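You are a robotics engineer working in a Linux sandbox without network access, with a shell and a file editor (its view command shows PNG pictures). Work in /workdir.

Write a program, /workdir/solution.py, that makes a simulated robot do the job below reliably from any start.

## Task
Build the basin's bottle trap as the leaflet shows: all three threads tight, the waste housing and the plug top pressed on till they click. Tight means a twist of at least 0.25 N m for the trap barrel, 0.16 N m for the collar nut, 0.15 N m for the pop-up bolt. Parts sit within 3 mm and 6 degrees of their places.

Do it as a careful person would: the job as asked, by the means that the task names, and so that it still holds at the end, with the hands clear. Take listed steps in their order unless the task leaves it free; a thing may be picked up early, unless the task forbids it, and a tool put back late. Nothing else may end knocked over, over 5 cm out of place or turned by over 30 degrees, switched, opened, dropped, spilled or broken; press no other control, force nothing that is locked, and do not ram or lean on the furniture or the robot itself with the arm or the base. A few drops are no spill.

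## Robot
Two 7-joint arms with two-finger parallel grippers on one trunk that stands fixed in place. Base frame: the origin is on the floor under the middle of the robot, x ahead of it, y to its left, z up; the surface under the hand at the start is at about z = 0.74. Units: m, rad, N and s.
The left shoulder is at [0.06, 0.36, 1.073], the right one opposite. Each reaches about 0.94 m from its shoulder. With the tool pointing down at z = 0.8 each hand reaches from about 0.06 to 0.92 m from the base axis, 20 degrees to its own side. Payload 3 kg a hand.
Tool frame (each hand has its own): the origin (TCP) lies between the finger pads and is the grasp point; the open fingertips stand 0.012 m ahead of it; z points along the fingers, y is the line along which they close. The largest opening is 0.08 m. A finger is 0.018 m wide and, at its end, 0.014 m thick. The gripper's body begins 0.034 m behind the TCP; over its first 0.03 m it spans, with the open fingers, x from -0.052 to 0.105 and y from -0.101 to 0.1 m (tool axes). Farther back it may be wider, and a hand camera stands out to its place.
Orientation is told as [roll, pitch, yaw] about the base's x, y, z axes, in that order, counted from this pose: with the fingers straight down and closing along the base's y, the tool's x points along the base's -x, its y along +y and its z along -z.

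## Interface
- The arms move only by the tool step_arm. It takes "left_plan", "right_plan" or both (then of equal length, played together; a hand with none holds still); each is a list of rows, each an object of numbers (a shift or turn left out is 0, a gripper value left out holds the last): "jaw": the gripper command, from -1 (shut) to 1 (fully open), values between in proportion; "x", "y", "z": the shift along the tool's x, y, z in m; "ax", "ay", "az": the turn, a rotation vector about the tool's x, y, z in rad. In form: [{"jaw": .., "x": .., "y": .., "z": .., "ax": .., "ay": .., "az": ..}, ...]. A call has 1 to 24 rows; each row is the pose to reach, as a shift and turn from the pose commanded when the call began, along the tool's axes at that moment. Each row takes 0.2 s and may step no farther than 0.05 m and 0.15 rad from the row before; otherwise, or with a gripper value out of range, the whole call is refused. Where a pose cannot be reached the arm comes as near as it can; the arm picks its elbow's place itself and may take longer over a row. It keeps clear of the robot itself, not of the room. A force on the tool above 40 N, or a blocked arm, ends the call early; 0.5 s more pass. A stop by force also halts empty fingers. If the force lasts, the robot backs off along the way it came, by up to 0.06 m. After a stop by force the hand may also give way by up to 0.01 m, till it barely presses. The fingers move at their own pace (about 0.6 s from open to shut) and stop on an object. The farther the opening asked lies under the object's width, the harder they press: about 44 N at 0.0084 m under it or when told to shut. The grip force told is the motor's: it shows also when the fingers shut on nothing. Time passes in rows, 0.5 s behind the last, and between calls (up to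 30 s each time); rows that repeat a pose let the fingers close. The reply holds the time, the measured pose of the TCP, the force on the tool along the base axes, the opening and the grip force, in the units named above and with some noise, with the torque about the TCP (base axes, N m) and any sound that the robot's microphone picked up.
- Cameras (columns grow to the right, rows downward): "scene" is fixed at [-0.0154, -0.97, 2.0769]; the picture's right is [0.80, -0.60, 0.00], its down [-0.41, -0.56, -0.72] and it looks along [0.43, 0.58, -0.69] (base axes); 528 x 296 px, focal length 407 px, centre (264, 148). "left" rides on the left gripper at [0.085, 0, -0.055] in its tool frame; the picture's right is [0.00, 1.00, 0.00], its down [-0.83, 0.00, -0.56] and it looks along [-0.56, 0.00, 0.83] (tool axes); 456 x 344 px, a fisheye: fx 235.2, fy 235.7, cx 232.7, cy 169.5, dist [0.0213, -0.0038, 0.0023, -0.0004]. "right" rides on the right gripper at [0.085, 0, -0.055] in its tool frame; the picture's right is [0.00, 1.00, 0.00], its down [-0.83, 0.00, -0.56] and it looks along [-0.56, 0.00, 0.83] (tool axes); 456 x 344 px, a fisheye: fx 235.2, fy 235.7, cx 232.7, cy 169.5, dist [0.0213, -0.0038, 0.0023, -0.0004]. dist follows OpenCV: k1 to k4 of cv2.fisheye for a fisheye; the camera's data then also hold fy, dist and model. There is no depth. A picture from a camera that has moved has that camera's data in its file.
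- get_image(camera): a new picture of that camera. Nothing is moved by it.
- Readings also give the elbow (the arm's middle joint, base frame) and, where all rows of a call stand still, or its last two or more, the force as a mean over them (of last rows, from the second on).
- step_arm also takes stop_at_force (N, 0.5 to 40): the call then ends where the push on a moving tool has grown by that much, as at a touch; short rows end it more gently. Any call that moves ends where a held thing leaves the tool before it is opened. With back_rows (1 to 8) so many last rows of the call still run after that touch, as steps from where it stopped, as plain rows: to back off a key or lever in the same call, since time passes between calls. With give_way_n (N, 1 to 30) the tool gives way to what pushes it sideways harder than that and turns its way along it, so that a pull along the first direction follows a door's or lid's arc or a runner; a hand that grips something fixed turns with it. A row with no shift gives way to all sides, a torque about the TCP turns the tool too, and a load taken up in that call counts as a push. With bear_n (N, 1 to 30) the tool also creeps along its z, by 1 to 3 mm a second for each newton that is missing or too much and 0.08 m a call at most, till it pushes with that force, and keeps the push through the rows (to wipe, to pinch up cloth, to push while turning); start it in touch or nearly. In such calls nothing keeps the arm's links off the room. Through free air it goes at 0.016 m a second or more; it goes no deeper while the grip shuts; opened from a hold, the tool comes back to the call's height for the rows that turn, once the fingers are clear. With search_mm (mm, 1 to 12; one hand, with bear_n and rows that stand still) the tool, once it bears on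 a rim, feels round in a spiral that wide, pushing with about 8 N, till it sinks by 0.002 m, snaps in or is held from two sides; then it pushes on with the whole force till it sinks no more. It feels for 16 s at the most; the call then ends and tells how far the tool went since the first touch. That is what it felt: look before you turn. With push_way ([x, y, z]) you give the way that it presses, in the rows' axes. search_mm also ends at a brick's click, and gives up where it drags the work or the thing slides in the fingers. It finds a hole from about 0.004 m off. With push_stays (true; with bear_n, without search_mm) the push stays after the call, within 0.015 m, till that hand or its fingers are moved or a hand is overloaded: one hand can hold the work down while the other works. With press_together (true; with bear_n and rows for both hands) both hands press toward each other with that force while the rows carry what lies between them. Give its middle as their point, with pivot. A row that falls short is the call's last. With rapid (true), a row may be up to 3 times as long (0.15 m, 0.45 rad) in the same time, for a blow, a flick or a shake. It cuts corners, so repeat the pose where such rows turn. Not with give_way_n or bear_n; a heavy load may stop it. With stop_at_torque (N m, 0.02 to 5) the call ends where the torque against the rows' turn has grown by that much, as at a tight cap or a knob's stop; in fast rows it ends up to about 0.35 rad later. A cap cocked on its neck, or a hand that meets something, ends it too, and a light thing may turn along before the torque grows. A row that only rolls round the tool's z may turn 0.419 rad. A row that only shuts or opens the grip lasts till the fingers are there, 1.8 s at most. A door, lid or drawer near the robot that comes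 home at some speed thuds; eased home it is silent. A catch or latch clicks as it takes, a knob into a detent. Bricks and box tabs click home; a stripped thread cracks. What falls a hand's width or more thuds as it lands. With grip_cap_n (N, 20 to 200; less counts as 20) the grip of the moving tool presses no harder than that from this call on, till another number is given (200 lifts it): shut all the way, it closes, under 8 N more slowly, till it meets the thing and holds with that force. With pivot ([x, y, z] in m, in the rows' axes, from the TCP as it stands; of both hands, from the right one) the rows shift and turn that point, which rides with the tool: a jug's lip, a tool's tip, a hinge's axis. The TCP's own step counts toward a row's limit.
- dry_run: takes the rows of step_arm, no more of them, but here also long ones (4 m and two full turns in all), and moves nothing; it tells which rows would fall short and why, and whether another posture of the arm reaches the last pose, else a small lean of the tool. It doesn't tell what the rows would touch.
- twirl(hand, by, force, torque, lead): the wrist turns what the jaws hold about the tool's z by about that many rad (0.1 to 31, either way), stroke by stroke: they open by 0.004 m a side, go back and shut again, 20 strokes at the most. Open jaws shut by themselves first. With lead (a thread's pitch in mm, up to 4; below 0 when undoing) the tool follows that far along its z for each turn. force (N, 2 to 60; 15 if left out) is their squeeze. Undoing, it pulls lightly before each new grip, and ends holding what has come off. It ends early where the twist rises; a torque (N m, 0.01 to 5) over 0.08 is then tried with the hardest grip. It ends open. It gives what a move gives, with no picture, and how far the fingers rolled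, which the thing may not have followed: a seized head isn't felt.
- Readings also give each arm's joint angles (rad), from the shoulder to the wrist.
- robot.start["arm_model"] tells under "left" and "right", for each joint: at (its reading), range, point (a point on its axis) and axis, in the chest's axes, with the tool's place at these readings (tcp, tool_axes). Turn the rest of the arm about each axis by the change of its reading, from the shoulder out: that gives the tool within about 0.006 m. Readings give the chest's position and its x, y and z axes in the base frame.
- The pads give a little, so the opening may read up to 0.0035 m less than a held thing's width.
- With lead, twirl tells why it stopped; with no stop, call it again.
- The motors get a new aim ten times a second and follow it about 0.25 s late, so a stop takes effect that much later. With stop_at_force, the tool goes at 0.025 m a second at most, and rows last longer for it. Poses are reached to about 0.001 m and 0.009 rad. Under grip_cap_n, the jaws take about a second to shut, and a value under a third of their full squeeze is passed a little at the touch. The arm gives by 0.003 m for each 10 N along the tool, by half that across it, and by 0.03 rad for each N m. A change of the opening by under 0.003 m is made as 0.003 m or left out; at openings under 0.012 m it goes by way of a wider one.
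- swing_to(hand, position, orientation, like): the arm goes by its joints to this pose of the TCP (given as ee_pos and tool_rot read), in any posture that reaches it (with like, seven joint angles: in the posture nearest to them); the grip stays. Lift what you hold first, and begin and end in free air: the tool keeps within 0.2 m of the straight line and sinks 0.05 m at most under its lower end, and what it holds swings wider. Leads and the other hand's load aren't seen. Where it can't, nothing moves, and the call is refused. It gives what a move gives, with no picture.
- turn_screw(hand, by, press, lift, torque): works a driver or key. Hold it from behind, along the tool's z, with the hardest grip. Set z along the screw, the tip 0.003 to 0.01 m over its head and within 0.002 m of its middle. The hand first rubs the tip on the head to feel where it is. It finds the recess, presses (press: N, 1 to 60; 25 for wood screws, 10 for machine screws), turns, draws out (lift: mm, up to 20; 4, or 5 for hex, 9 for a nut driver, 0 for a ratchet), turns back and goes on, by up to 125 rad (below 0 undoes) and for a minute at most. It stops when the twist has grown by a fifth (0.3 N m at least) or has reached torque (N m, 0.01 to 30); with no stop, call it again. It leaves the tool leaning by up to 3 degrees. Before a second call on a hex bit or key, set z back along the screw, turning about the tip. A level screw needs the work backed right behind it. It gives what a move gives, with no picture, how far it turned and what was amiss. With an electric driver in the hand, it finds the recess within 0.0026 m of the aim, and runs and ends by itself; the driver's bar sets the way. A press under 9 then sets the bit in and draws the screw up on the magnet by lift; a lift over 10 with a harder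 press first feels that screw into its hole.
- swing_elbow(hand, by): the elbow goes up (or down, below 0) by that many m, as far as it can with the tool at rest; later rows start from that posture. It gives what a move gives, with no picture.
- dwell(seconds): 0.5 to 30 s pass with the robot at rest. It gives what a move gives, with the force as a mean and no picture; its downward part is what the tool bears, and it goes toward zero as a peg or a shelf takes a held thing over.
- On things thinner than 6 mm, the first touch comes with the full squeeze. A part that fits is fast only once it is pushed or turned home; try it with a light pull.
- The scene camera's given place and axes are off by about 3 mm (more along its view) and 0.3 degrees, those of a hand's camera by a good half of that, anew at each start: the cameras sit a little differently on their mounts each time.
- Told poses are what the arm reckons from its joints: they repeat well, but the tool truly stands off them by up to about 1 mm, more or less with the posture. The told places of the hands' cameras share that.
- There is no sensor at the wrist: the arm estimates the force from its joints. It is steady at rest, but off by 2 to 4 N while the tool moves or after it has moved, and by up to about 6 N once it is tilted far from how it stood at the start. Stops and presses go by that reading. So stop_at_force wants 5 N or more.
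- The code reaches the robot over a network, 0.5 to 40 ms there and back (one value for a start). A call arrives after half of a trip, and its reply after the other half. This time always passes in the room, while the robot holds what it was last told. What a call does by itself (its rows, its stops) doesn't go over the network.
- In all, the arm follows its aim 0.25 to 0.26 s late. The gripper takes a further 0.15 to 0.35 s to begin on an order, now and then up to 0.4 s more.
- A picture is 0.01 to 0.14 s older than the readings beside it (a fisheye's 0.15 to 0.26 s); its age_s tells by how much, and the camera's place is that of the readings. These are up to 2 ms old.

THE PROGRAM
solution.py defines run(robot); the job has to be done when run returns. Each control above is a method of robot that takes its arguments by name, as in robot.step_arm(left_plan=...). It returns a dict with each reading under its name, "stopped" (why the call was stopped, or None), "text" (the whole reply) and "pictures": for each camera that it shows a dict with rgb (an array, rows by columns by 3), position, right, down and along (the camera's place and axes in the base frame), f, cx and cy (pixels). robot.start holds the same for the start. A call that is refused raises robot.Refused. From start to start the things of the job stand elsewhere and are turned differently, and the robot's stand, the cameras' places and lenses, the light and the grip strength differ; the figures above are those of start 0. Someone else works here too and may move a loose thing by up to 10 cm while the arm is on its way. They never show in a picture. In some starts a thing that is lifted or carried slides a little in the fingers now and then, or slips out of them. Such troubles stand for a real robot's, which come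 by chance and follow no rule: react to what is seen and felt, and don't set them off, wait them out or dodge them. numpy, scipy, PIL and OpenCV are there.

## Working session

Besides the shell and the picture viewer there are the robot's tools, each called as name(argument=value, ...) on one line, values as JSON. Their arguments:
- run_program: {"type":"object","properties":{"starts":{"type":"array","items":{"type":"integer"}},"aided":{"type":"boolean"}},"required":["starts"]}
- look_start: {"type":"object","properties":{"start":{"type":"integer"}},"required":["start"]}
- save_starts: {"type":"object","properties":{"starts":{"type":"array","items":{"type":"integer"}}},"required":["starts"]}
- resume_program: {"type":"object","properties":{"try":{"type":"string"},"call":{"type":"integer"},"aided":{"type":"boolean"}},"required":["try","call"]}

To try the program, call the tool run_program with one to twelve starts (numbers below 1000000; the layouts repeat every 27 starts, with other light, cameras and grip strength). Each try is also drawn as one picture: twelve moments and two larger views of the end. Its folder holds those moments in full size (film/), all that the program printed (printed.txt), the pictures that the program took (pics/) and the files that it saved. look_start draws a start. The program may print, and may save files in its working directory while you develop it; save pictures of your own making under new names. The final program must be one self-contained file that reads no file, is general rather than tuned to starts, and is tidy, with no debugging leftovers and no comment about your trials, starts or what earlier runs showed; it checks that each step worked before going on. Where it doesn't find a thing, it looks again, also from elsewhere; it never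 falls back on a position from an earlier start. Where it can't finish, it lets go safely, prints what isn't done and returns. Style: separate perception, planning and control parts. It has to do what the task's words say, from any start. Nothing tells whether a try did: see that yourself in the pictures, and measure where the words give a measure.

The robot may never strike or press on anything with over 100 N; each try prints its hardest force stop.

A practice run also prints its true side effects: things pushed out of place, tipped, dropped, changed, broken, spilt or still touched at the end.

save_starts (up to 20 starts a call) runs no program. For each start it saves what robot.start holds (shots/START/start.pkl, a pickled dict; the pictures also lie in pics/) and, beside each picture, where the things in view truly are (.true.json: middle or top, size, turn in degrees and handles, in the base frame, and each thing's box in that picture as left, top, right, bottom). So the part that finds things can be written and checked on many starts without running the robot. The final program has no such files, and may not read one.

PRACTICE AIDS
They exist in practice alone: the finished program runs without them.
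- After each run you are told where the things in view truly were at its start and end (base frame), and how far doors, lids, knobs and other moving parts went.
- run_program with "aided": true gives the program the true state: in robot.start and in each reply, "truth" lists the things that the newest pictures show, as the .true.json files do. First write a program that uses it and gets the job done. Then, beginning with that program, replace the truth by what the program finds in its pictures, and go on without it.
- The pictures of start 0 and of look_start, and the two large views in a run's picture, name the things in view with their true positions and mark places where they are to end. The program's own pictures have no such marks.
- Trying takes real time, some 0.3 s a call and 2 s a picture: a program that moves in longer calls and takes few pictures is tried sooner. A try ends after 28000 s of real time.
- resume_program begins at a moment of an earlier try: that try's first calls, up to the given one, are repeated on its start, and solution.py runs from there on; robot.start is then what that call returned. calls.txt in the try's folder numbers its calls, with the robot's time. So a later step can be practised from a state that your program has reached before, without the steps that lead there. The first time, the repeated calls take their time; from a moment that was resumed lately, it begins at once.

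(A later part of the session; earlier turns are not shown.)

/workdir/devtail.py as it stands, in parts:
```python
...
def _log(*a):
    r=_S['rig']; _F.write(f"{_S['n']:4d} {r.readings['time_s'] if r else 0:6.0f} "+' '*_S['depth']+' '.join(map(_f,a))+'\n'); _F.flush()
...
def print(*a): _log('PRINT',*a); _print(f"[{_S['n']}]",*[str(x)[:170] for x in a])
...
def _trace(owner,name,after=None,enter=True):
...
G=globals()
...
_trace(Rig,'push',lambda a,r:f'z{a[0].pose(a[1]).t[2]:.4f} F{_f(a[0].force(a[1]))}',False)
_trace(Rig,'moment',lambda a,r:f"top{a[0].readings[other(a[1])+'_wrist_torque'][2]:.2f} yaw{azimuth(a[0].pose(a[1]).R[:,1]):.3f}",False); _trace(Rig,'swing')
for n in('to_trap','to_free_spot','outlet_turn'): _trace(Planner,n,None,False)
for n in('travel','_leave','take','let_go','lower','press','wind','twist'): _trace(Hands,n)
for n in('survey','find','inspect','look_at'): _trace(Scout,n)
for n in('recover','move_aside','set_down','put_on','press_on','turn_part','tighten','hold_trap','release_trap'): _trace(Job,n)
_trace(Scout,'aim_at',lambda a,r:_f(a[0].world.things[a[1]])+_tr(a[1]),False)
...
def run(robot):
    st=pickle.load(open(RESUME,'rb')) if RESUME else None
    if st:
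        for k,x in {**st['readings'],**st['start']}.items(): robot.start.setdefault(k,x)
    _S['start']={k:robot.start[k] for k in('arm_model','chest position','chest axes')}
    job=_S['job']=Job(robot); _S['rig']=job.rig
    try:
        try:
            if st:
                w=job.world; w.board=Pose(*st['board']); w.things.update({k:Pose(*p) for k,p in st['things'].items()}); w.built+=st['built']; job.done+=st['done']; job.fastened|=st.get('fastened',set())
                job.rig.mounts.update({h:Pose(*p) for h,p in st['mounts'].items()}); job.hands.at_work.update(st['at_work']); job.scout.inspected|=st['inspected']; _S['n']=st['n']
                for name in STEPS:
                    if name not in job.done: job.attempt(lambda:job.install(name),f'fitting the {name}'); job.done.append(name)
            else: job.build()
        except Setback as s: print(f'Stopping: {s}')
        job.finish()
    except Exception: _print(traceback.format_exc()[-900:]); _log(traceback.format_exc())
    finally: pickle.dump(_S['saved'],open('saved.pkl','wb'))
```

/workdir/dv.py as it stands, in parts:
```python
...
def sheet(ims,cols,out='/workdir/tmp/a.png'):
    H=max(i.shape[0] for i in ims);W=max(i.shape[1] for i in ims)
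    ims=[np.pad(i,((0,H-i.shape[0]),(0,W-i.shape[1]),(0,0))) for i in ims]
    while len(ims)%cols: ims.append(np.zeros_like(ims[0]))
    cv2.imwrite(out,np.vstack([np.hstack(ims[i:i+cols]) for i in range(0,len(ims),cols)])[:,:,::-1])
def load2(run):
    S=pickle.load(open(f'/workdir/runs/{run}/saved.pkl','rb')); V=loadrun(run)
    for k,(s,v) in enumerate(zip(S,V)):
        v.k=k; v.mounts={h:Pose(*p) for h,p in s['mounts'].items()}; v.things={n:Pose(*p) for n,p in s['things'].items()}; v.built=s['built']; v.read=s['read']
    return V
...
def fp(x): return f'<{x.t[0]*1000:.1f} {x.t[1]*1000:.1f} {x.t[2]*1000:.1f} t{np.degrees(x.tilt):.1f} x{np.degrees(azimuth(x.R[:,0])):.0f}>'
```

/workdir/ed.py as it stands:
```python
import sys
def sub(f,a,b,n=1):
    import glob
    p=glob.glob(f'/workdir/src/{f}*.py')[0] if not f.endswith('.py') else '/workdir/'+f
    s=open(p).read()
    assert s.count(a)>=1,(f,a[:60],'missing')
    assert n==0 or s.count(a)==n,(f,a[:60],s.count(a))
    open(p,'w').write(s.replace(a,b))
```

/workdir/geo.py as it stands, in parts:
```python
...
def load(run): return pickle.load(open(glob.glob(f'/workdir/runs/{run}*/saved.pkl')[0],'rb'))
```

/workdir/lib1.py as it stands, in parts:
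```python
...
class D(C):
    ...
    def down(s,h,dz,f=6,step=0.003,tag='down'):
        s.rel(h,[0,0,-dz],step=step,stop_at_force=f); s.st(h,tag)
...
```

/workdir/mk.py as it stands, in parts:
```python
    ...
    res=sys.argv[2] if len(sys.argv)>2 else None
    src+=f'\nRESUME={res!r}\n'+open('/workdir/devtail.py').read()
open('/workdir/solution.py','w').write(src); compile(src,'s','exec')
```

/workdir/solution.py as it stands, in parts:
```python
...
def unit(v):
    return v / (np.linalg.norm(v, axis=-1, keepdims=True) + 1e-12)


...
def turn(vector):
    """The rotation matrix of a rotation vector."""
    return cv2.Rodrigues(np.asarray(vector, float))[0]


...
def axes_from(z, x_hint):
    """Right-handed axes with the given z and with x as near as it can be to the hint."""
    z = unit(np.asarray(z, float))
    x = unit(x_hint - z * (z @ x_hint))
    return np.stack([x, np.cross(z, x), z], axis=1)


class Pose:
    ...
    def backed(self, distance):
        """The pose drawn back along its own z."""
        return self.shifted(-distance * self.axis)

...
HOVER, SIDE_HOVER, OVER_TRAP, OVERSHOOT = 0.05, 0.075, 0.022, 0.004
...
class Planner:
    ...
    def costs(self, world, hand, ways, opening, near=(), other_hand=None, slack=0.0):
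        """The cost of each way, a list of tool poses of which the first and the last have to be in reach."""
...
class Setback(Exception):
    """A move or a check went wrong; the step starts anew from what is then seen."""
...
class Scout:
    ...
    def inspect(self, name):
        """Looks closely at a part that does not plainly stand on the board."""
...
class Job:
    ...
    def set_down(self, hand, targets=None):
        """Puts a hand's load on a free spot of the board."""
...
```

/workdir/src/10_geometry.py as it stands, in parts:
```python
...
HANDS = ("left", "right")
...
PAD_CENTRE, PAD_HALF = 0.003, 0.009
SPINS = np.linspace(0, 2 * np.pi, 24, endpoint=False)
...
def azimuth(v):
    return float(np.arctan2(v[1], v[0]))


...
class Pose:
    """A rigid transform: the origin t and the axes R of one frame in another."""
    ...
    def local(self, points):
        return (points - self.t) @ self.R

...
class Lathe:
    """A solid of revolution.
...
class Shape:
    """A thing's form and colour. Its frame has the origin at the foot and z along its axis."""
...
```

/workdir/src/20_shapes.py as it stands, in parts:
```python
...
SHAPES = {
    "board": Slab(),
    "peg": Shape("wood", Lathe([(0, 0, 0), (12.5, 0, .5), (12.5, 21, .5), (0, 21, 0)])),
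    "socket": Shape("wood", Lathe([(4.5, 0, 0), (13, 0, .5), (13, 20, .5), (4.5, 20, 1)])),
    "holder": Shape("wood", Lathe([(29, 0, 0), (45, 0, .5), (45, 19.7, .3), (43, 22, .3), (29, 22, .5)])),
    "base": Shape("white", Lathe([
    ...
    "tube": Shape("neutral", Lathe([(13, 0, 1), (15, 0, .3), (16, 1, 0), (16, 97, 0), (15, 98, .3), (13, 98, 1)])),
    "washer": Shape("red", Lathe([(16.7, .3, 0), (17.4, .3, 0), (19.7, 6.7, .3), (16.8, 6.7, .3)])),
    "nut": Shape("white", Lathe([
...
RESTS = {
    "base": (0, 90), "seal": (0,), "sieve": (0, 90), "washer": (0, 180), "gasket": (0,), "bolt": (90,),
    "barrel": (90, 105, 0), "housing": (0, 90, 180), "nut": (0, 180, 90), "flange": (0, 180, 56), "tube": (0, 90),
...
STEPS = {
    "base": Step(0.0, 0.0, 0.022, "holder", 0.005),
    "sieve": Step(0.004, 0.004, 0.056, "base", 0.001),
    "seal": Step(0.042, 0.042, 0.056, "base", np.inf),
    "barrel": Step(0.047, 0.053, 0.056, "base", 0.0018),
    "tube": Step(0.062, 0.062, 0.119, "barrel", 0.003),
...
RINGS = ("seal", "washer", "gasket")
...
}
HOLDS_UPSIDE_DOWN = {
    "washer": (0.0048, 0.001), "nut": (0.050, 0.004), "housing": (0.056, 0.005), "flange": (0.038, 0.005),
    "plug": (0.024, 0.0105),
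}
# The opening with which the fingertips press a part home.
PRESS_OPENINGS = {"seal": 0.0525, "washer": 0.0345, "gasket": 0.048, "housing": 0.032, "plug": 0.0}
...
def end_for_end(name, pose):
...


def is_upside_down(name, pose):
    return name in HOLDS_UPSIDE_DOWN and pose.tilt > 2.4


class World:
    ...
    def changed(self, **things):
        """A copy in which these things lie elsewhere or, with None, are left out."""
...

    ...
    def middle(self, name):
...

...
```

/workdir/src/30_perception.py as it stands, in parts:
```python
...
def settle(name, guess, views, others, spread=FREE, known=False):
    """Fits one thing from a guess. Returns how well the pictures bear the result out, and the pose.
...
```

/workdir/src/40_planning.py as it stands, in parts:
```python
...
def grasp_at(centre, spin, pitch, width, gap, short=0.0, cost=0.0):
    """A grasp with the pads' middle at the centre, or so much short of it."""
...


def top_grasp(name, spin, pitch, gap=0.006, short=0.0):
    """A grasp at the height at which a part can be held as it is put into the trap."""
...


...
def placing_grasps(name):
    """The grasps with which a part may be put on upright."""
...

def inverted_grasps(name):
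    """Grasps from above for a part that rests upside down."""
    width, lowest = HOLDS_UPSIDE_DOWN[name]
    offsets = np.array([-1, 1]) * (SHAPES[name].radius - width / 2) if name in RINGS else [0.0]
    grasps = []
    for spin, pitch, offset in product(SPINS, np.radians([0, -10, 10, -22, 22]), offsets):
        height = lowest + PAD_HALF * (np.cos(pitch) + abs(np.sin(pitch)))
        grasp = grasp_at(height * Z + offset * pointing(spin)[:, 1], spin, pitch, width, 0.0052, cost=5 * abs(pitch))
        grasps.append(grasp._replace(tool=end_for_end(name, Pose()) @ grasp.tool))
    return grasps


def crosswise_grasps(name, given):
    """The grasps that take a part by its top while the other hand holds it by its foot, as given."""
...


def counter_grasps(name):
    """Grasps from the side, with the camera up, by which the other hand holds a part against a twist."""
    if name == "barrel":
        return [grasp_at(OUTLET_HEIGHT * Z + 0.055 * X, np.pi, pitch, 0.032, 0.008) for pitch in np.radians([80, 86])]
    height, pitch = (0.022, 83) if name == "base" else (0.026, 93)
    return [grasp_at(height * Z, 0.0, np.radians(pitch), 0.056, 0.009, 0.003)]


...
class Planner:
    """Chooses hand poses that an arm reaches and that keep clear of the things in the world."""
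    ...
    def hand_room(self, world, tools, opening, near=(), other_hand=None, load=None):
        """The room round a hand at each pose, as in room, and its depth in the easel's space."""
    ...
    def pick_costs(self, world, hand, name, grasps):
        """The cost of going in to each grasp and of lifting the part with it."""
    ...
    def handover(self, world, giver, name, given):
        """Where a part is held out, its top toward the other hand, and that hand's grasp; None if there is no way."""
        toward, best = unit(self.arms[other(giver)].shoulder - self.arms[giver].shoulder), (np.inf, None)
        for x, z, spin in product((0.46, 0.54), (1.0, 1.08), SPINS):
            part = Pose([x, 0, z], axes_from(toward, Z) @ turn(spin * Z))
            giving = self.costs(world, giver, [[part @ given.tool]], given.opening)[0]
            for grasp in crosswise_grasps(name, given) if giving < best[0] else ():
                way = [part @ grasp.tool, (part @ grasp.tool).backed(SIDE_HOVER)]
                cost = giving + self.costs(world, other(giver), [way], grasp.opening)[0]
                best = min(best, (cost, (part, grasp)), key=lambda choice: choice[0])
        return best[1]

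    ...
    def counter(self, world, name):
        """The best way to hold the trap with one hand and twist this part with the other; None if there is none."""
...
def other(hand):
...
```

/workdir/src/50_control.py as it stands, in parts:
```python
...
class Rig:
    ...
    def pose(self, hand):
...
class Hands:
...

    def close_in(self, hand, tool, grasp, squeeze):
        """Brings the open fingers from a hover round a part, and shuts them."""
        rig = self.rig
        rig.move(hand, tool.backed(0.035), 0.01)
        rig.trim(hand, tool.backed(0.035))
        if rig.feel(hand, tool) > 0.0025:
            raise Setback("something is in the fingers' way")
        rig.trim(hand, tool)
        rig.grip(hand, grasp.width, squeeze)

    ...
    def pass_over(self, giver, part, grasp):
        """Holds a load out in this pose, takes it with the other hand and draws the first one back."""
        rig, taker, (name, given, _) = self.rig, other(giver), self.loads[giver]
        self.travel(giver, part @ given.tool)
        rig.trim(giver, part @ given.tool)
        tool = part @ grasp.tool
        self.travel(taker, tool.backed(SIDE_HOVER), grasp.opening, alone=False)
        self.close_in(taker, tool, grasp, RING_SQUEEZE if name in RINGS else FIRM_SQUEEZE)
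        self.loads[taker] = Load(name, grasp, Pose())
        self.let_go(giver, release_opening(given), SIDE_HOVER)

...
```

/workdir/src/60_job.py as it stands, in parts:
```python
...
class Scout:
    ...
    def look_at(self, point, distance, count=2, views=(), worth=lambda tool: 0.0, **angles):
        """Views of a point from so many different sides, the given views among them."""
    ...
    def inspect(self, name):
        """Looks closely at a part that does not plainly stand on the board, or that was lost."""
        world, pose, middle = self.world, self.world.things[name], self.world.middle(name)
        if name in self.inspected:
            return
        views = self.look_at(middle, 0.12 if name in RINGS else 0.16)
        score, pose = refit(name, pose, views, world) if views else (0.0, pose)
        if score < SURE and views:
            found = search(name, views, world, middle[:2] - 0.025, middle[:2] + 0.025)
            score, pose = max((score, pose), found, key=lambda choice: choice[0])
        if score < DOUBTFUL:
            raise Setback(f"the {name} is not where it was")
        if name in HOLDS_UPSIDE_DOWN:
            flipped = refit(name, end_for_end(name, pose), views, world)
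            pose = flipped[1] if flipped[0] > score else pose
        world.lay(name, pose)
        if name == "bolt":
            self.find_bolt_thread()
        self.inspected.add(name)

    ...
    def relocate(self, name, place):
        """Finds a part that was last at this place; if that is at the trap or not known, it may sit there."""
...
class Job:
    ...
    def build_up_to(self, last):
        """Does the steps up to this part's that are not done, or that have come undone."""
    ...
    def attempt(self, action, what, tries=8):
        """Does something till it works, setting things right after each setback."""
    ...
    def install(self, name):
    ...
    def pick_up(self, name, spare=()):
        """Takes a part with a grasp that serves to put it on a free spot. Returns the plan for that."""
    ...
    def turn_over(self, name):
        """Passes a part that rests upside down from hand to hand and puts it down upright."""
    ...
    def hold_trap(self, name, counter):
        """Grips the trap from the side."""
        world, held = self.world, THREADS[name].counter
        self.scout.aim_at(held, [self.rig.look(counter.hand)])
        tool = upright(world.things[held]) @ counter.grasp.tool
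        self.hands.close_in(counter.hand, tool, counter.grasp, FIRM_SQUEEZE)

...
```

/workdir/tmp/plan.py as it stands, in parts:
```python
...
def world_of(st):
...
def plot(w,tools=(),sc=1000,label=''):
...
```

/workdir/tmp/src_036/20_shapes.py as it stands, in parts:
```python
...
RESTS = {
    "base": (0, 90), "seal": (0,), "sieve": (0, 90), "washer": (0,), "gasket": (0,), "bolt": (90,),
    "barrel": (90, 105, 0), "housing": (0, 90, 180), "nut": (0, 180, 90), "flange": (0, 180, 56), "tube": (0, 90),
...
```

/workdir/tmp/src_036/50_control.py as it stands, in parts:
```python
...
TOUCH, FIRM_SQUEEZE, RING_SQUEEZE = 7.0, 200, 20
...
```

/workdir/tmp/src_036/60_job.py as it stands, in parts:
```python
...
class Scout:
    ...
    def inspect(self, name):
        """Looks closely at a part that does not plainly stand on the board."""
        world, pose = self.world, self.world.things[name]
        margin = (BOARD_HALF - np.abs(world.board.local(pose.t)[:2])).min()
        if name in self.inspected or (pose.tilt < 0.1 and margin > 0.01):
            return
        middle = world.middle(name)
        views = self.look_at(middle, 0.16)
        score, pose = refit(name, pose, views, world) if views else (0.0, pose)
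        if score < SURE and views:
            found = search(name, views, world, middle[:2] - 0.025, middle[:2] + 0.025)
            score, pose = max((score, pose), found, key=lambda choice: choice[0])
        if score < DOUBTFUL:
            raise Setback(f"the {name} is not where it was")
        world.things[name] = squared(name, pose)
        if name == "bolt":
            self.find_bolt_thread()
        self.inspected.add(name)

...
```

View /workdir/tmp/a.png

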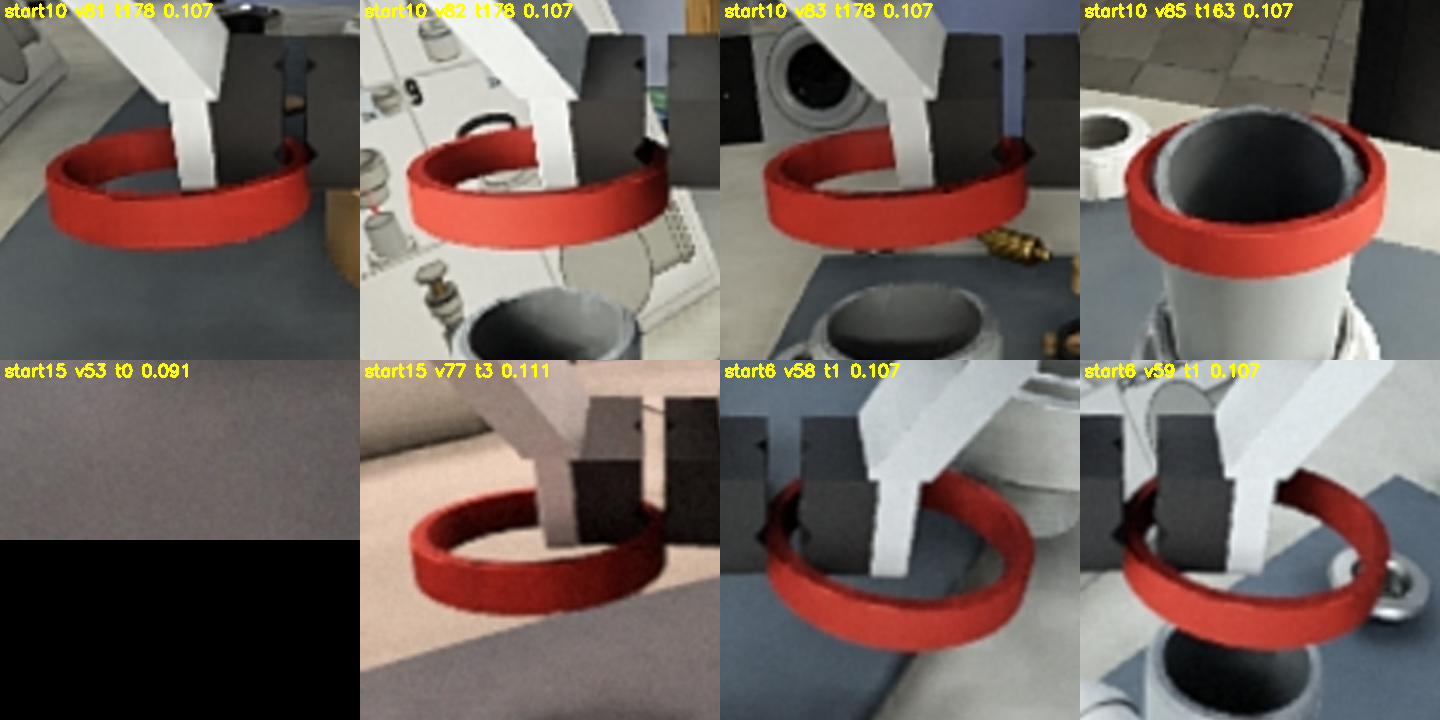

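```bash
cd /workdir; sed -n 110,253p src/10_geometry.py | grep -n "class\|def " ; cat > tmp/t.py <<'EOF'
exec(open('/workdir/dv.py').read())
sets=[]
for run,ks in (('036_start10',(79,80)),('036_start10',(68,69)),('036_start15',(75,76)),('036_start6',(56,57)),('036_start4',(75,76)),('036_start0',(70,71)),('036_start10',(81,)),('036_start10',(83,)),('036_start15',(77,)),('036_start6',(58,))):
    V=load2(run); vs=[V[k] for k in ks]; sets.append((vs,np.array(vs[-1].raw['washer']['centre']),vs[-1].raw['washer']['tilt']))
print([s[2] for s in sets])
for lo,hi,ri,h in [(17.4,19.7,16.7,6.7),(18.5,19.7,16.7,6.7),(19.2,19.7,16.7,6.7),(19.7,19.7,16.7,6.7),(19.7,19.2,16.7,6.7),(19.7,18.5,16.7,6.7),(19.5,19.5,16.5,6.7),(19.5,19.5,16.8,6.7),(19.7,19.7,17,6.7),(20,20,17,6.7),(19.7,19.7,16.7,7.2),(19.7,19.7,16.7,6.2)]:
    SHAPES['washer']=Shape("red", Lathe([(ri, .3, 0), (lo, .3, 0), (hi, h, .3), (ri, h, .3)]))
    out=[]
    for vs,c,t in sets:
        g=Pose(c-SHAPES['washer'].middle)
        s,p=settle('washer',g,vs,(),known=True); s,p=settle('washer',p,vs,(),known=True); out.append((s,np.linalg.norm(p(SHAPES['washer'].middle)-c)*1000))
    out=np.array(out); print(lo,hi,ri,h,np.round(out[:,0],2),f'{out[:,0].mean():.3f} err {out[:,1].mean():.1f}')
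EOF
python tmp/t.py
```

```text
4:    def tilt(self):
8:def spun(pose, spins=SPINS):
13:class Lathe:
22:    def __init__(self, outline, frame=Pose()):
37:    def _distance_field(self):
50:    def distance(self, points):
61:    def edges(self, eye, stride):
82:    def skin(self, spacing):
95:class Shape:
98:    def __init__(self, colour, *lathes):
107:    def distance(self, points):
110:    def hides(self, points, eye):
122:    def edges(self, eye, stride):
129:class Slab:
134:    def edges(self, eye, stride):
144:    def hides(self, points, eye):
[180, 0, 0, 0, 0, 0, 178, 178, 3, 1]
17.4 19.7 16.7 6.7 [0.62 0.68 0.69 0.71 0.75 0.78 0.51 0.52 0.47 0.42] 0.615 err 1.9
18.5 19.7 16.7 6.7 [0.67 0.7  0.73 0.71 0.73 0.77 0.61 0.6  0.6  0.54] 0.664 err 2.5
19.2 19.7 16.7 6.7 [0.76 0.76 0.79 0.77 0.76 0.82 0.64 0.64 0.66 0.62] 0.722 err 1.8
19.7 19.7 16.7 6.7 [0.77 0.75 0.79 0.79 0.78 0.83 0.65 0.65 0.67 0.65] 0.733 err 1.2
19.7 19.2 16.7 6.7 [0.75 0.74 0.76 0.75 0.73 0.79 0.66 0.68 0.67 0.66] 0.721 err 1.3
19.7 18.5 16.7 6.7 [0.69 0.65 0.69 0.66 0.62 0.68 0.63 0.64 0.66 0.59] 0.653 err 1.4
19.5 19.5 16.5 6.7 [0.77 0.75 0.79 0.79 0.77 0.83 0.66 0.67 0.67 0.65] 0.736 err 1.3
19.5 19.5 16.8 6.7 [0.77 0.75 0.78 0.78 0.76 0.82 0.65 0.67 0.68 0.66] 0.731 err 1.4
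19.7 19.7 17 6.7 [0.77 0.75 0.79 0.78 0.77 0.81 0.64 0.65 0.69 0.66] 0.730 err 1.3
20 20 17 6.7 [0.76 0.74 0.77 0.79 0.79 0.81 0.64 0.63 0.68 0.65] 0.725 err 1.7
19.7 19.7 16.7 7.2 [0.76 0.74 0.75 0.78 0.78 0.81 0.66 0.68 0.63 0.65] 0.725 err 1.7
19.7 19.7 16.7 6.2 [0.74 0.76 0.77 0.78 0.78 0.82 0.58 0.56 0.63 0.61] 0.703 err 1.5
```

```bash
cd /workdir; cat > tmp/e.py <<'EOF'
import sys; sys.path.insert(0,'/workdir')
from ed import sub
sub('20','[(16.7, .3, 0), (17.4, .3, 0), (19.7, 6.7, .3), (16.8, 6.7, .3)]','[(16.6, .2, 0), (19.6, .2, 0), (19.6, 6.8, .3), (16.6, 6.8, .3)]')
sub('20','"washer": (0, 180)','"washer": (0,)')
sub('20','''HOLDS_UPSIDE_DOWN = {
    "washer": (0.0048, 0.001), "nut": (0.050, 0.004), "housing": (0.056, 0.005), "flange": (0.038, 0.005),
    "plug": (0.024, 0.0105),
}
''','''HOLDS_UPSIDE_DOWN = {"nut": (0.05, 0.004), "housing": (0.056, 0.005), "flange": (0.038, 0.005), "plug": (0.024, 0.0105)}
''')
s=open('/workdir/src/40_planning.py').read()
a=s.index('def inverted_grasps'); b=s.index('def counter_grasps')
s=s[:a]+'''def inverted_grasps(name):
    """Grasps from above for a part that rests upside down."""
    (width, lowest), grasps = HOLDS_UPSIDE_DOWN[name], []
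    for spin, pitch in product(SPINS, np.radians([0, -10, 10, -22, 22])):
        height = lowest + PAD_HALF * (np.cos(pitch) + abs(np.sin(pitch)))
        grasp = grasp_at(height * Z, spin, pitch, width, 0.006, cost=5 * abs(pitch))
        grasps.append(grasp._replace(tool=end_for_end(name, Pose()) @ grasp.tool))
    return grasps


'''+s[b:]
open('/workdir/src/40_planning.py','w').write(s)
sub('40','''        for x, z, spin in product((0.46''','''        grasps = [top_grasp(name, azimuth(given.tool.R[:, 1]) + spin, 0.0) for spin in (0, np.pi)]
        for x, z, spin in product((0.46''')
sub('40','for grasp in crosswise_grasps(name, given) if giving','for grasp in grasps if giving')
sub('40','''"""Where a part is held out, its top toward the other hand, and that hand's grasp; None if there is no way."""''','''"""Where to hold a part out, top foremost, and how the other hand takes it crosswise; None if it can't."""''')
sub('50','''        self.close_in(taker, tool, grasp, RING_SQUEEZE if name in RINGS else FIRM_SQUEEZE)
''','''        self.close_in(taker, tool, grasp)
''')
sub('50','def close_in(self, hand, tool, grasp, squeeze):','def close_in(self, hand, tool, grasp, squeeze=FIRM_SQUEEZE):')
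sub('60','self.hands.close_in(counter.hand, tool, counter.grasp, FIRM_SQUEEZE)','self.hands.close_in(counter.hand, tool, counter.grasp)')
sub('60','self.look_at(middle, 0.12 if name in RINGS else 0.16)','self.look_at(middle, 0.16)')
# dev tracing
sub('devtail.py','''_trace(Rig,'moment',lambda a,r:f"top{a[0].readings[other(a[1])+'_wrist_torque'][2]:.2f} yaw{azimuth(a[0].pose(a[1]).R[:,1]):.3f}",False);''','''_trace(Rig,'strains',None,False); _trace(Hands,'sink',None,False); _trace(G,'fit_lean',None,False);''')
sub('devtail.py',"'wind','twist')","'wind','twist','pass_over')")
sub('devtail.py',"'hold_trap','release_trap')","'hold_trap','release_trap','turn_over','straighten','check_last_step')")
sub('devtail.py',"('survey','find',","('survey','relocate','find',")
sub('devtail.py','''                for name in STEPS:
                    if name not in job.done: job.attempt(lambda:job.install(name),f'fitting the {name}'); job.done.append(name)
''','''                if 'EXTRA' in G: EXTRA(job)
                for name in STEPS:
                    if name not in job.done: job.attempt(lambda:job.build_up_to(name),f'fitting the {name}')
''')
EOF
python tmp/e.py; cat mk.py; cat tmp/plan.py; ls runs/036_start6/state*; grep "=====" runs/036_start6/log.txt
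```

```text
import sys,glob
src=''.join(open(f).read() for f in sorted(glob.glob('/workdir/src/*.py')))
if sys.argv[1]=='dev':
    res=sys.argv[2] if len(sys.argv)>2 else None
    src+=f'\nRESUME={res!r}\n'+open('/workdir/devtail.py').read()
open('/workdir/solution.py','w').write(src); compile(src,'s','exec')
import os; os.environ['OMP_NUM_THREADS']=os.environ['OPENBLAS_NUM_THREADS']='1'
import sys,json; sys.path.insert(0,'/workdir')
from dv import *
def world_of(st):
    T={}
    for f in glob.glob(f'/workdir/shots/{st}/pics/*.true.json'): T.update({TN[t['name']]:t for t in json.load(open(f))['things'] if t['name'] in TN})
    w=World(); P={k:tpose(t) for k,t in T.items()}
    det=glob.glob(f'/workdir/tmp/det_031_start{216+st}.pkl')
    if det:
        D=pickle.load(open(det[0],'rb'))['things']
        for k in STEPS:
            if k not in P or (T[k]['tilt'] and (st,k) not in((2,'barrel'),(8,'washer'))): P[k]=Pose(*D[k])
    if 'base' not in P: P['base']=Pose([0.79,0.07 if st==19 else -0.03,BOARD_Z])
    w.set_board(Pose([*P['base'].t[:2],BOARD_Z]))
    for k in STEPS:
        if k in P:
            p=P[k]
            if k=='barrel' and not det:
                s=np.sign(p.R[2,1]); p=p.turned(-0.19*s*p.axis*(1 if np.cross(p.axis,p.R[:,0])[2]*s>0 else -1),p.t)
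            sk=p(SHAPES[k].skin); d=(sk[:,2]-w.floor(sk)).min(); w.things[k]=squared(k,p.shifted(-d*Z))
    w.built=['base']; return w
def desc(c): return f"{c.hand[0]}{np.degrees(np.arctan2(c.grasp.tool.R[2,0],-c.grasp.tool.R[2,2])):.0f}/{c.cost:.1f}"
def aside(pl,w,n):
    c=pl.to_free_spot(w,n)
    if c is None: return f'{n[:4]}:CANT '
    w.things[n]=squared(n,c.targets[pl.put_costs(w,c.hand,n,c.grasp,c.targets).argmin()]); return f'{n[:4]}>{desc(c)} '
def one(st):
    start=pickle.load(open(f'/workdir/shots/{st}/start.pkl','rb')); pl=Planner(start); w=world_of(st); out=f'{st:2d} {np.round(w.board.t[:2],2)} '; t0=time.time()
    for n in w.loose()[3:]:
        if w.aside(n)<0.14 and pl.will_be_blocked(w,n): out+=aside(pl,w,n)
    out+='| '
    for n in list(STEPS)[1:]:
        if n in w.things:
            c=pl.to_trap(w,n)
            if c is None: out+=aside(pl,w,n); c=pl.to_trap(w,n)
            if c is None: out+=f'{n[:4]}:NONE '
            elif c.cost>c.grasp.cost+1.5: out+=f'{n[:4]}:{desc(c)} '
        w.things[n]=w.place_for(n,STEPS[n].seat); w.built.append(n)
        if n in THREADS:
            S=[s for s in (pl.sweep(w,h,n) for h in HANDS) if s]; s=min(S,key=lambda s:s.cost) if S else None
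            a=pl.outlet_turn(w,n)
            if a is None: out+=f'[{n[:4]} NOHOLD] '; continue
            w=w.with_trap(lambda p:p.turned(-a*Z,p.t)); c=pl.counter(w,n)
            out+=f'[{s.hand[0]}{s.angle:.1f}/{s.cost:.1f} {c.hand[0]}{np.degrees(azimuth((upright(w.things[THREADS[n].counter])@c.grasp.tool).axis)):.0f} {c.lift or ""} {c.sweep.angle:.1f}/{c.cost:.1f}] '
    return out+f't{time.time()-t0:.0f}'
def plot(w,tools=(),sc=1000,label=''):
    im=np.full((int(0.4*sc),int(0.9*sc),3),255,np.uint8); c=w.board.t
    def px(p): return np.c_[(c[1]+0.45-p[:,1])*sc,(c[0]+0.2-p[:,0])*sc].astype(int)
    cv2.polylines(im,[px(w.board(np.array([[a*BOARD_HALF[0],b*BOARD_HALF[1],0] for a,b in((1,1),(1,-1),(-1,-1),(-1,1))])))],True,(0,0,0))
    for n,p in w.things.items():
        for u in px(p(SHAPES[n].skin)): cv2.circle(im,tuple(int(a) for a in u),1,(120,120,120),-1)
        cv2.putText(im,n+(f' {np.degrees(p.tilt):.0f}' if p.tilt>0.03 else ''),tuple(int(a) for a in px(p.t[None])[0]),0,0.45,(255,0,0),1)
    for t,o in tools:
        for u in px(t(hand_probes(o)[0])): cv2.circle(im,tuple(int(a) for a in u),1,(0,0,255),-1)
    cv2.putText(im,label,(5,20),0,0.7,(0,0,0),2); return im
if __name__=='__main__':
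    from multiprocessing import Pool
    with Pool(2) as p:
        for o in p.imap(one,[int(a) for a in sys.argv[1:]]): print(o,flush=True)
runs/036_start6/state120.pkl
runs/036_start6/state211.pkl
runs/036_start6/state264.pkl
runs/036_start6/state294.pkl
runs/036_start6/state334.pkl
runs/036_start6/state420.pkl
runs/036_start6/state49.pkl
runs/036_start6/state504.pkl
runs/036_start6/state561.pkl
runs/036_start6/state592.pkl
runs/036_start6/state622.pkl
runs/036_start6/state642.pkl
runs/036_start6/state662.pkl
runs/036_start6/state692.pkl
runs/036_start6/state723.pkl
runs/036_start6/state752.pkl
runs/036_start6/state875.pkl
runs/036_start6/state89.pkl
runs/036_start6/state916.pkl
runs/036_start6/state926.pkl
runs/036_start6/state949.pkl
  49     56 ===== base real274 cpu46
  49     56 ===== sieve real276 cpu47
  89    147 ===== seal real358 cpu51
 120    191 ===== barrel real405 cpu54
 264    426 ===== tube real782 cpu83
 294    471 ===== washer real846 cpu85
 334    530 ===== nut real919 cpu90
 504    793 ===== housing real1423 cpu109
 561    868 ===== gasket real1573 cpu115
 592    911 ===== flange real1693 cpu118
 622    948 ===== bolt real1805 cpu121
 642    973 ===== bolt real1865 cpu123
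 662    998 ===== bolt real1915 cpu126
 692   1039 ===== bolt real1982 cpu130
 723   1081 ===== bolt real2048 cpu133
 752   1121 ===== bolt real2123 cpu137
 916   1372 ===== plug real2620 cpu152
 926   1388 ===== plug real2636 cpu156
 949   1417 ===== plug real2659 cpu159
```

```bash
cd /workdir; time timeout 570 python tmp/plan.py 9 7 12 13 14 16 17 18 20 21 22 23 24 25 26 2>&1 | cut -c1-330
```

```text
 9 [ 0.74 -0.03] bolt:CANT | [r4.3/0.5 l-75 0.065 1.8/2.8] [r4.3/0.5 l-75  2.1/1.0] bolt:CANT bolt:NONE [r4.3/0.5 l-75  1.6/4.2] t24
 7 [0.74 0.02] | [l4.3/0.5 r60 0.065 1.8/2.8] [l4.3/0.5 l-75  2.1/1.0] [l4.3/0.5 r75  1.6/4.3] t23
12 [0.74 0.07] bolt>r-77/1.3 | barr>l-90/3.0 [l4.3/0.5 r75 0.085 1.8/3.4] [l4.3/0.5 r60  2.1/1.2] [l4.3/0.5 r75  1.6/4.4] t31
13 [ 0.74 -0.03] wash:CANT | [r4.3/0.5 l-75 0.065 1.8/2.8] wash:CANT wash:NONE [r4.3/0.5 l-75  2.1/1.0] bolt:r90/5.5 [r4.3/0.5 l-75  1.6/4.3] t22
14 [0.74 0.07] bolt>r90/1.2 | [l4.3/0.5 r75 0.065 1.8/2.8] [l4.3/0.5 r75  1.8/1.2] [l4.3/0.5 r75  1.6/4.3] t26
16 [ 0.74 -0.03] | [r4.3/0.5 r75 0.065 1.8/3.0] [r4.3/0.5 l-75  2.1/1.0] [r4.3/0.5 l-75  1.6/4.2] t22
17 [ 0.79 -0.03] hous>r-32/4.2 | [r4.3/1.6 l-90 0.065 1.2/5.4] wash:CANT wash:NONE [r4.3/1.6 l-75  1.8/2.3] [r2.4/2.1 l-90  1.0/5.2] t30
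18 [ 0.74 -0.03] | [r4.3/0.5 r75 0.065 1.8/3.0] [r4.3/0.5 l-75  2.1/1.1] [r4.3/0.5 l-75  1.6/4.3] t23
20 [ 0.74 -0.03] | [r4.3/0.5 r75 0.065 1.8/3.0] [r4.3/0.5 l-75  2.1/1.0] [r4.3/0.5 l-75  1.6/4.3] t26
21 [0.74 0.02] wash>l0/0.2 | [l4.3/0.5 l-75 0.065 1.8/2.8] [l4.3/0.5 l-75  2.1/1.0] [l4.3/0.5 r75  1.6/4.3] t25
22 [0.74 0.07] wash:CANT | [l4.3/0.5 r75 0.065 1.8/2.9] wash:CANT wash:NONE [l4.3/0.5 r75  2.1/1.1] [l4.3/0.5 r75  1.6/4.4] t28
23 [0.74 0.02] flan>l-16/0.8 | [l4.3/0.5 r75 0.065 1.8/2.9] [l4.3/0.5 r75  2.1/1.1] [l4.3/0.5 r75  1.6/4.3] t23
24 [0.74 0.07] hous>l-8/0.9 | [l4.3/0.5 r75 0.065 1.8/2.8] [l4.3/0.5 r75  2.1/1.0] [l4.3/0.5 r75  1.6/4.3] t30
25 [ 0.74 -0.03] flan>r-8/0.5 | [r4.3/0.5 l-75 0.065 1.8/2.9] tube>l116/0.3 [r4.3/0.5 l-75  2.1/1.1] [r4.3/0.5 l-75  1.6/4.3] t25
26 [ 0.74 -0.03] hous>r-16/0.5 bolt>r77/0.9 | [r4.3/0.5 r75 0.065 1.8/3.0] [r4.3/0.5 l-75  2.1/1.1] [r4.3/0.5 l-75  1.6/4.3] t29
real	3m26.609s
user	6m12.549s
sys	0m11.714s
```

```bash
cd /workdir; cat > tmp/t.py <<'EOF'
exec(open('/workdir/tmp/plan.py').read().split("if __name__")[0])
ims=[]
for st in (9,13,17,22):
    w=world_of(st); ims.append(plot(w,sc=800,label=str(st)))
    n='bolt' if st==9 else 'washer'; print(st,fp(w.things[n]),np.round(w.board.local(w.middle(n)),3))
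    if st!=9:
        pl=Planner(pickle.load(open(f'/workdir/shots/{st}/start.pkl','rb'))); G=placing_grasps(n)
        for h in HANDS:
            print(h,np.isfinite(pl.pick_costs(w,h,n,G)).sum(), np.isfinite(pl.pick_costs(w.changed(**{k:None for k in w.things if k!=n}),h,n,G)).sum())
        al=w.changed(**{k:None for k in w.things if k!=n}); r=pl.hand_room(al,[w.things[n]@g.tool for g in G],G[0].opening,[n])[0]; print(np.round(np.sort(r)[::-40]*1000,2))
sheet(ims,2)
EOF
python tmp/t.py
```

```text
9 <821.2 -17.0 758.8 t90.0 x-132> [ 0.061 -0.009  0.011]
13 <815.0 -49.0 747.8 t0.0 x123> [ 0.075 -0.019  0.003]
left 0 0
right 0 11
[ 1.3   1.3   0.52  0.52 -0.2  -0.2  -0.2  -0.2  -0.2  -0.2  -0.2 ]
17 <916.0 206.0 747.8 t0.0 x164> [0.126 0.236 0.003]
left 0 0
right 0 0
[ 1.41  1.3   0.91  0.52  0.52 -0.2  -0.2  -0.2  -0.2  -0.2  -0.2 ]
22 <813.0 23.0 747.8 t0.0 x139> [ 0.073 -0.047  0.003]
left 0 0
right 0 0
[ 1.3   1.3   0.52  0.52 -0.2  -0.2  -0.2  -0.2  -0.2  -0.2  -0.2 ]
```

View /workdir/tmp/a.png

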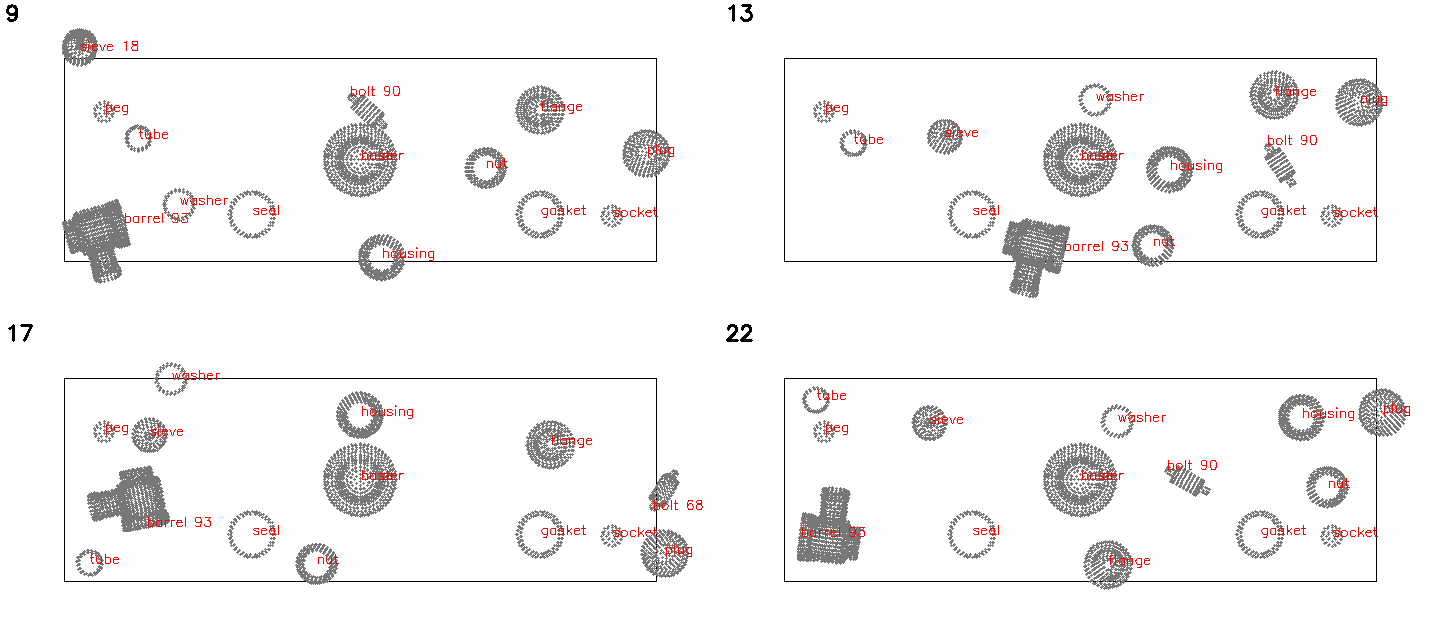

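```bash
cd /workdir; cat > tmp/e.py <<'EOF'
import sys; sys.path.insert(0,'/workdir')
from ed import sub
sub('20','[(16.6, .2, 0), (19.6, .2, 0), (19.6, 6.8, .3), (16.6, 6.8, .3)]','[(16.6, .1, 0), (19.6, .1, 0), (19.6, 6.8, .3), (16.6, 6.8, .3)]')
sub('40','HOLDS[name][1] - 0.001)','HOLDS[name][1] - 0.0015)')
sub('40','(0.0, 0.008, 3.0), (0.06, 0.008, 3.0)]','(0.0, 0.008, 3.0), (0.06, 0.008, 3.0)]\n        places += [(-0.0025, 0.008, 4.0), (0.0625, 0.008, 4.0)]')
EOF
python tmp/e.py; time timeout 570 python tmp/plan.py 9 13 17 22 2>&1 | cut -c1-330
```

```text
 9 [ 0.74 -0.03] bolt>r77/8.7 | [r4.3/0.5 l-75 0.065 1.8/2.8] [r4.3/0.5 l-75  2.1/1.0] [r4.3/0.5 l-75  1.6/4.2] t28
13 [ 0.74 -0.03] wash>r10/3.3 | [r4.3/0.5 l-75 0.065 1.8/2.8] [r4.3/0.5 l-75  2.1/1.0] bolt:r90/5.5 [r4.3/0.5 l-75  1.6/4.3] t25
17 [ 0.79 -0.03] hous>r-32/4.2 | [r4.3/1.6 l-90 0.065 1.2/5.4] wash>l32/4.8 [r4.3/1.6 l-75  1.8/2.3] [r2.4/2.1 l-90  1.0/5.2] t34
22 [0.74 0.07] wash>l15/3.4 | [l4.3/0.5 r75 0.065 1.8/2.9] [l4.3/0.5 r75  2.1/1.1] [l4.3/0.5 r75  1.6/4.4] t30
real	0m59.743s
user	1m52.927s
sys	0m4.159s
```

```bash
cd /workdir; cat > extra_flip.py <<'EOF'
def _flip(job,name):
    w,pl,hands=job.world,job.planner,job.hands
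    giver=job.pick_up(name).hand; given=hands.loads[giver].grasp; taker=other(giver)
    toward=unit(pl.arms[taker].shoulder-pl.arms[giver].shoulder); best=(np.inf,None)
    gs=[g for g in inverted_grasps(name) if g.cost==0 and abs(g.tool.R[:,1]@given.tool.R[:,1])<0.1]
    for spin in SPINS:
        part=Pose([0.5,0,1.04],axes_from(-toward,Z)@turn(spin*Z))
        c=pl.costs(w,giver,[[part@given.tool]],given.opening)[0]
        for g in gs:
            cc=c+pl.costs(w,taker,[[part@g.tool,(part@g.tool).backed(SIDE_HOVER)]],g.opening)[0]
            if cc<best[0]: best=(cc,(part,g))
    hands.pass_over(giver,*best[1]); hands.loads[taker]=hands.loads[taker]._replace(rested=end_for_end(name,Pose()))
    job.set_down(taker); place=w.middle(name); job.scout.relocate(name,place); job.scout.inspect(name); _log('NOW',w.things[name])
def _back(job,name):
    job.scout.inspect(name)
    if is_upside_down(name,job.world.things[name]): job.turn_over(name)
    _log('NOW',job.world.things[name])
def EXTRA(job):
    for name in ('nut','housing','flange','plug'):
        job.attempt(lambda:_flip(job,name),'flip',3)
        job.attempt(lambda:_back(job,name),'back',3)
    raise Setback('test over')
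EOF
cat > mk.py <<'EOF'
import sys,glob
src=''.join(open(f).read() for f in sorted(glob.glob('/workdir/src/*.py')))
if sys.argv[1]=='dev':
    res=sys.argv[2] if len(sys.argv)>2 and sys.argv[2]!='-' else None
    src+=f'\nRESUME={res!r}\n'+open('/workdir/devtail.py').read()
    if len(sys.argv)>3: src+='\n'+open(sys.argv[3]).read()
open('/workdir/solution.py','w').write(src); compile(src,'s','exec')
EOF
python mk.py dev /workdir/runs/036_start6/state49.pkl extra_flip.py
```

```text
(no output)
```

resume_program(try="036_start6", call=49, aided=true)

```text
start 6: the program ran to its end; ended at 658 s after 388 calls; force stops 0; side effects: none; picture: runs/037_start6/film.png
truly, at the start (base frame, m): hair sieve middle [0.867, 0.201, 0.777], turned 169.0 degrees; base seal middle [0.672, 0.105, 0.759], turned -90.0 degrees; dip tube middle [0.719, 0.224, 0.797], turned -17.0 degrees; tube washer middle [0.613, -0.002, 0.751], turned 123.0 degrees; waste gasket middle [0.672, -0.255, 0.76], turned -90.0 degrees; strainer flange middle [0.802, -0.255, 0.757], turned -90.0 degrees; trap barrel middle [0.648, 0.322, 0.772], turned -1.0 degrees; collar nut middle [0.695, -0.163, 0.758], turned -132.0 degrees; waste housing middle [0.615, -0.082, 0.769], turned 79.0 degrees; pop-up bolt middle [0.817, -0.422, 0.751], turned -153.0 degrees; plug top middle [0.772, -0.409, 0.756], turned -102.0 degrees; trap base middle [0.74, -0.03, 0.776], turned -90.0 degrees; grey draining board middle [0.74, -0.03, 0.755], turned -90.0 degrees
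truly, at the end (base frame, m): hair sieve middle [0.867, 0.201, 0.777], turned 169.0 degrees; base seal middle [0.672, 0.105, 0.759], turned -90.0 degrees; dip tube middle [0.719, 0.224, 0.797], turned -17.0 degrees; tube washer middle [0.613, -0.002, 0.751], turned 123.0 degrees; waste gasket middle [0.672, -0.255, 0.76], turned -90.0 degrees; strainer flange middle [0.664, -0.149, 0.757], turned -7.0 degrees; trap barrel middle [0.648, 0.322, 0.772], turned -2.0 degrees; collar nut middle [0.738, -0.317, 0.758], turned 64.0 degrees; waste housing middle [0.74, -0.197, 0.769], turned 5.0 degrees; pop-up bolt middle [0.818, -0.422, 0.751], turned -152.0 degrees; plug top middle [0.799, -0.256, 0.758], turned -54.0 degrees
[355] While flip: the plug is not where it was
[419] While flip: the left hand has shut to 0.0000 m, not to 0.0240 m
[422] While flip: the left arm fell short of its aim
[422] Stopping: gave up flip
[437] Not done: sieve, seal, barrel, tube, washer, nut, housing, gasket, flange, bolt, plug
```

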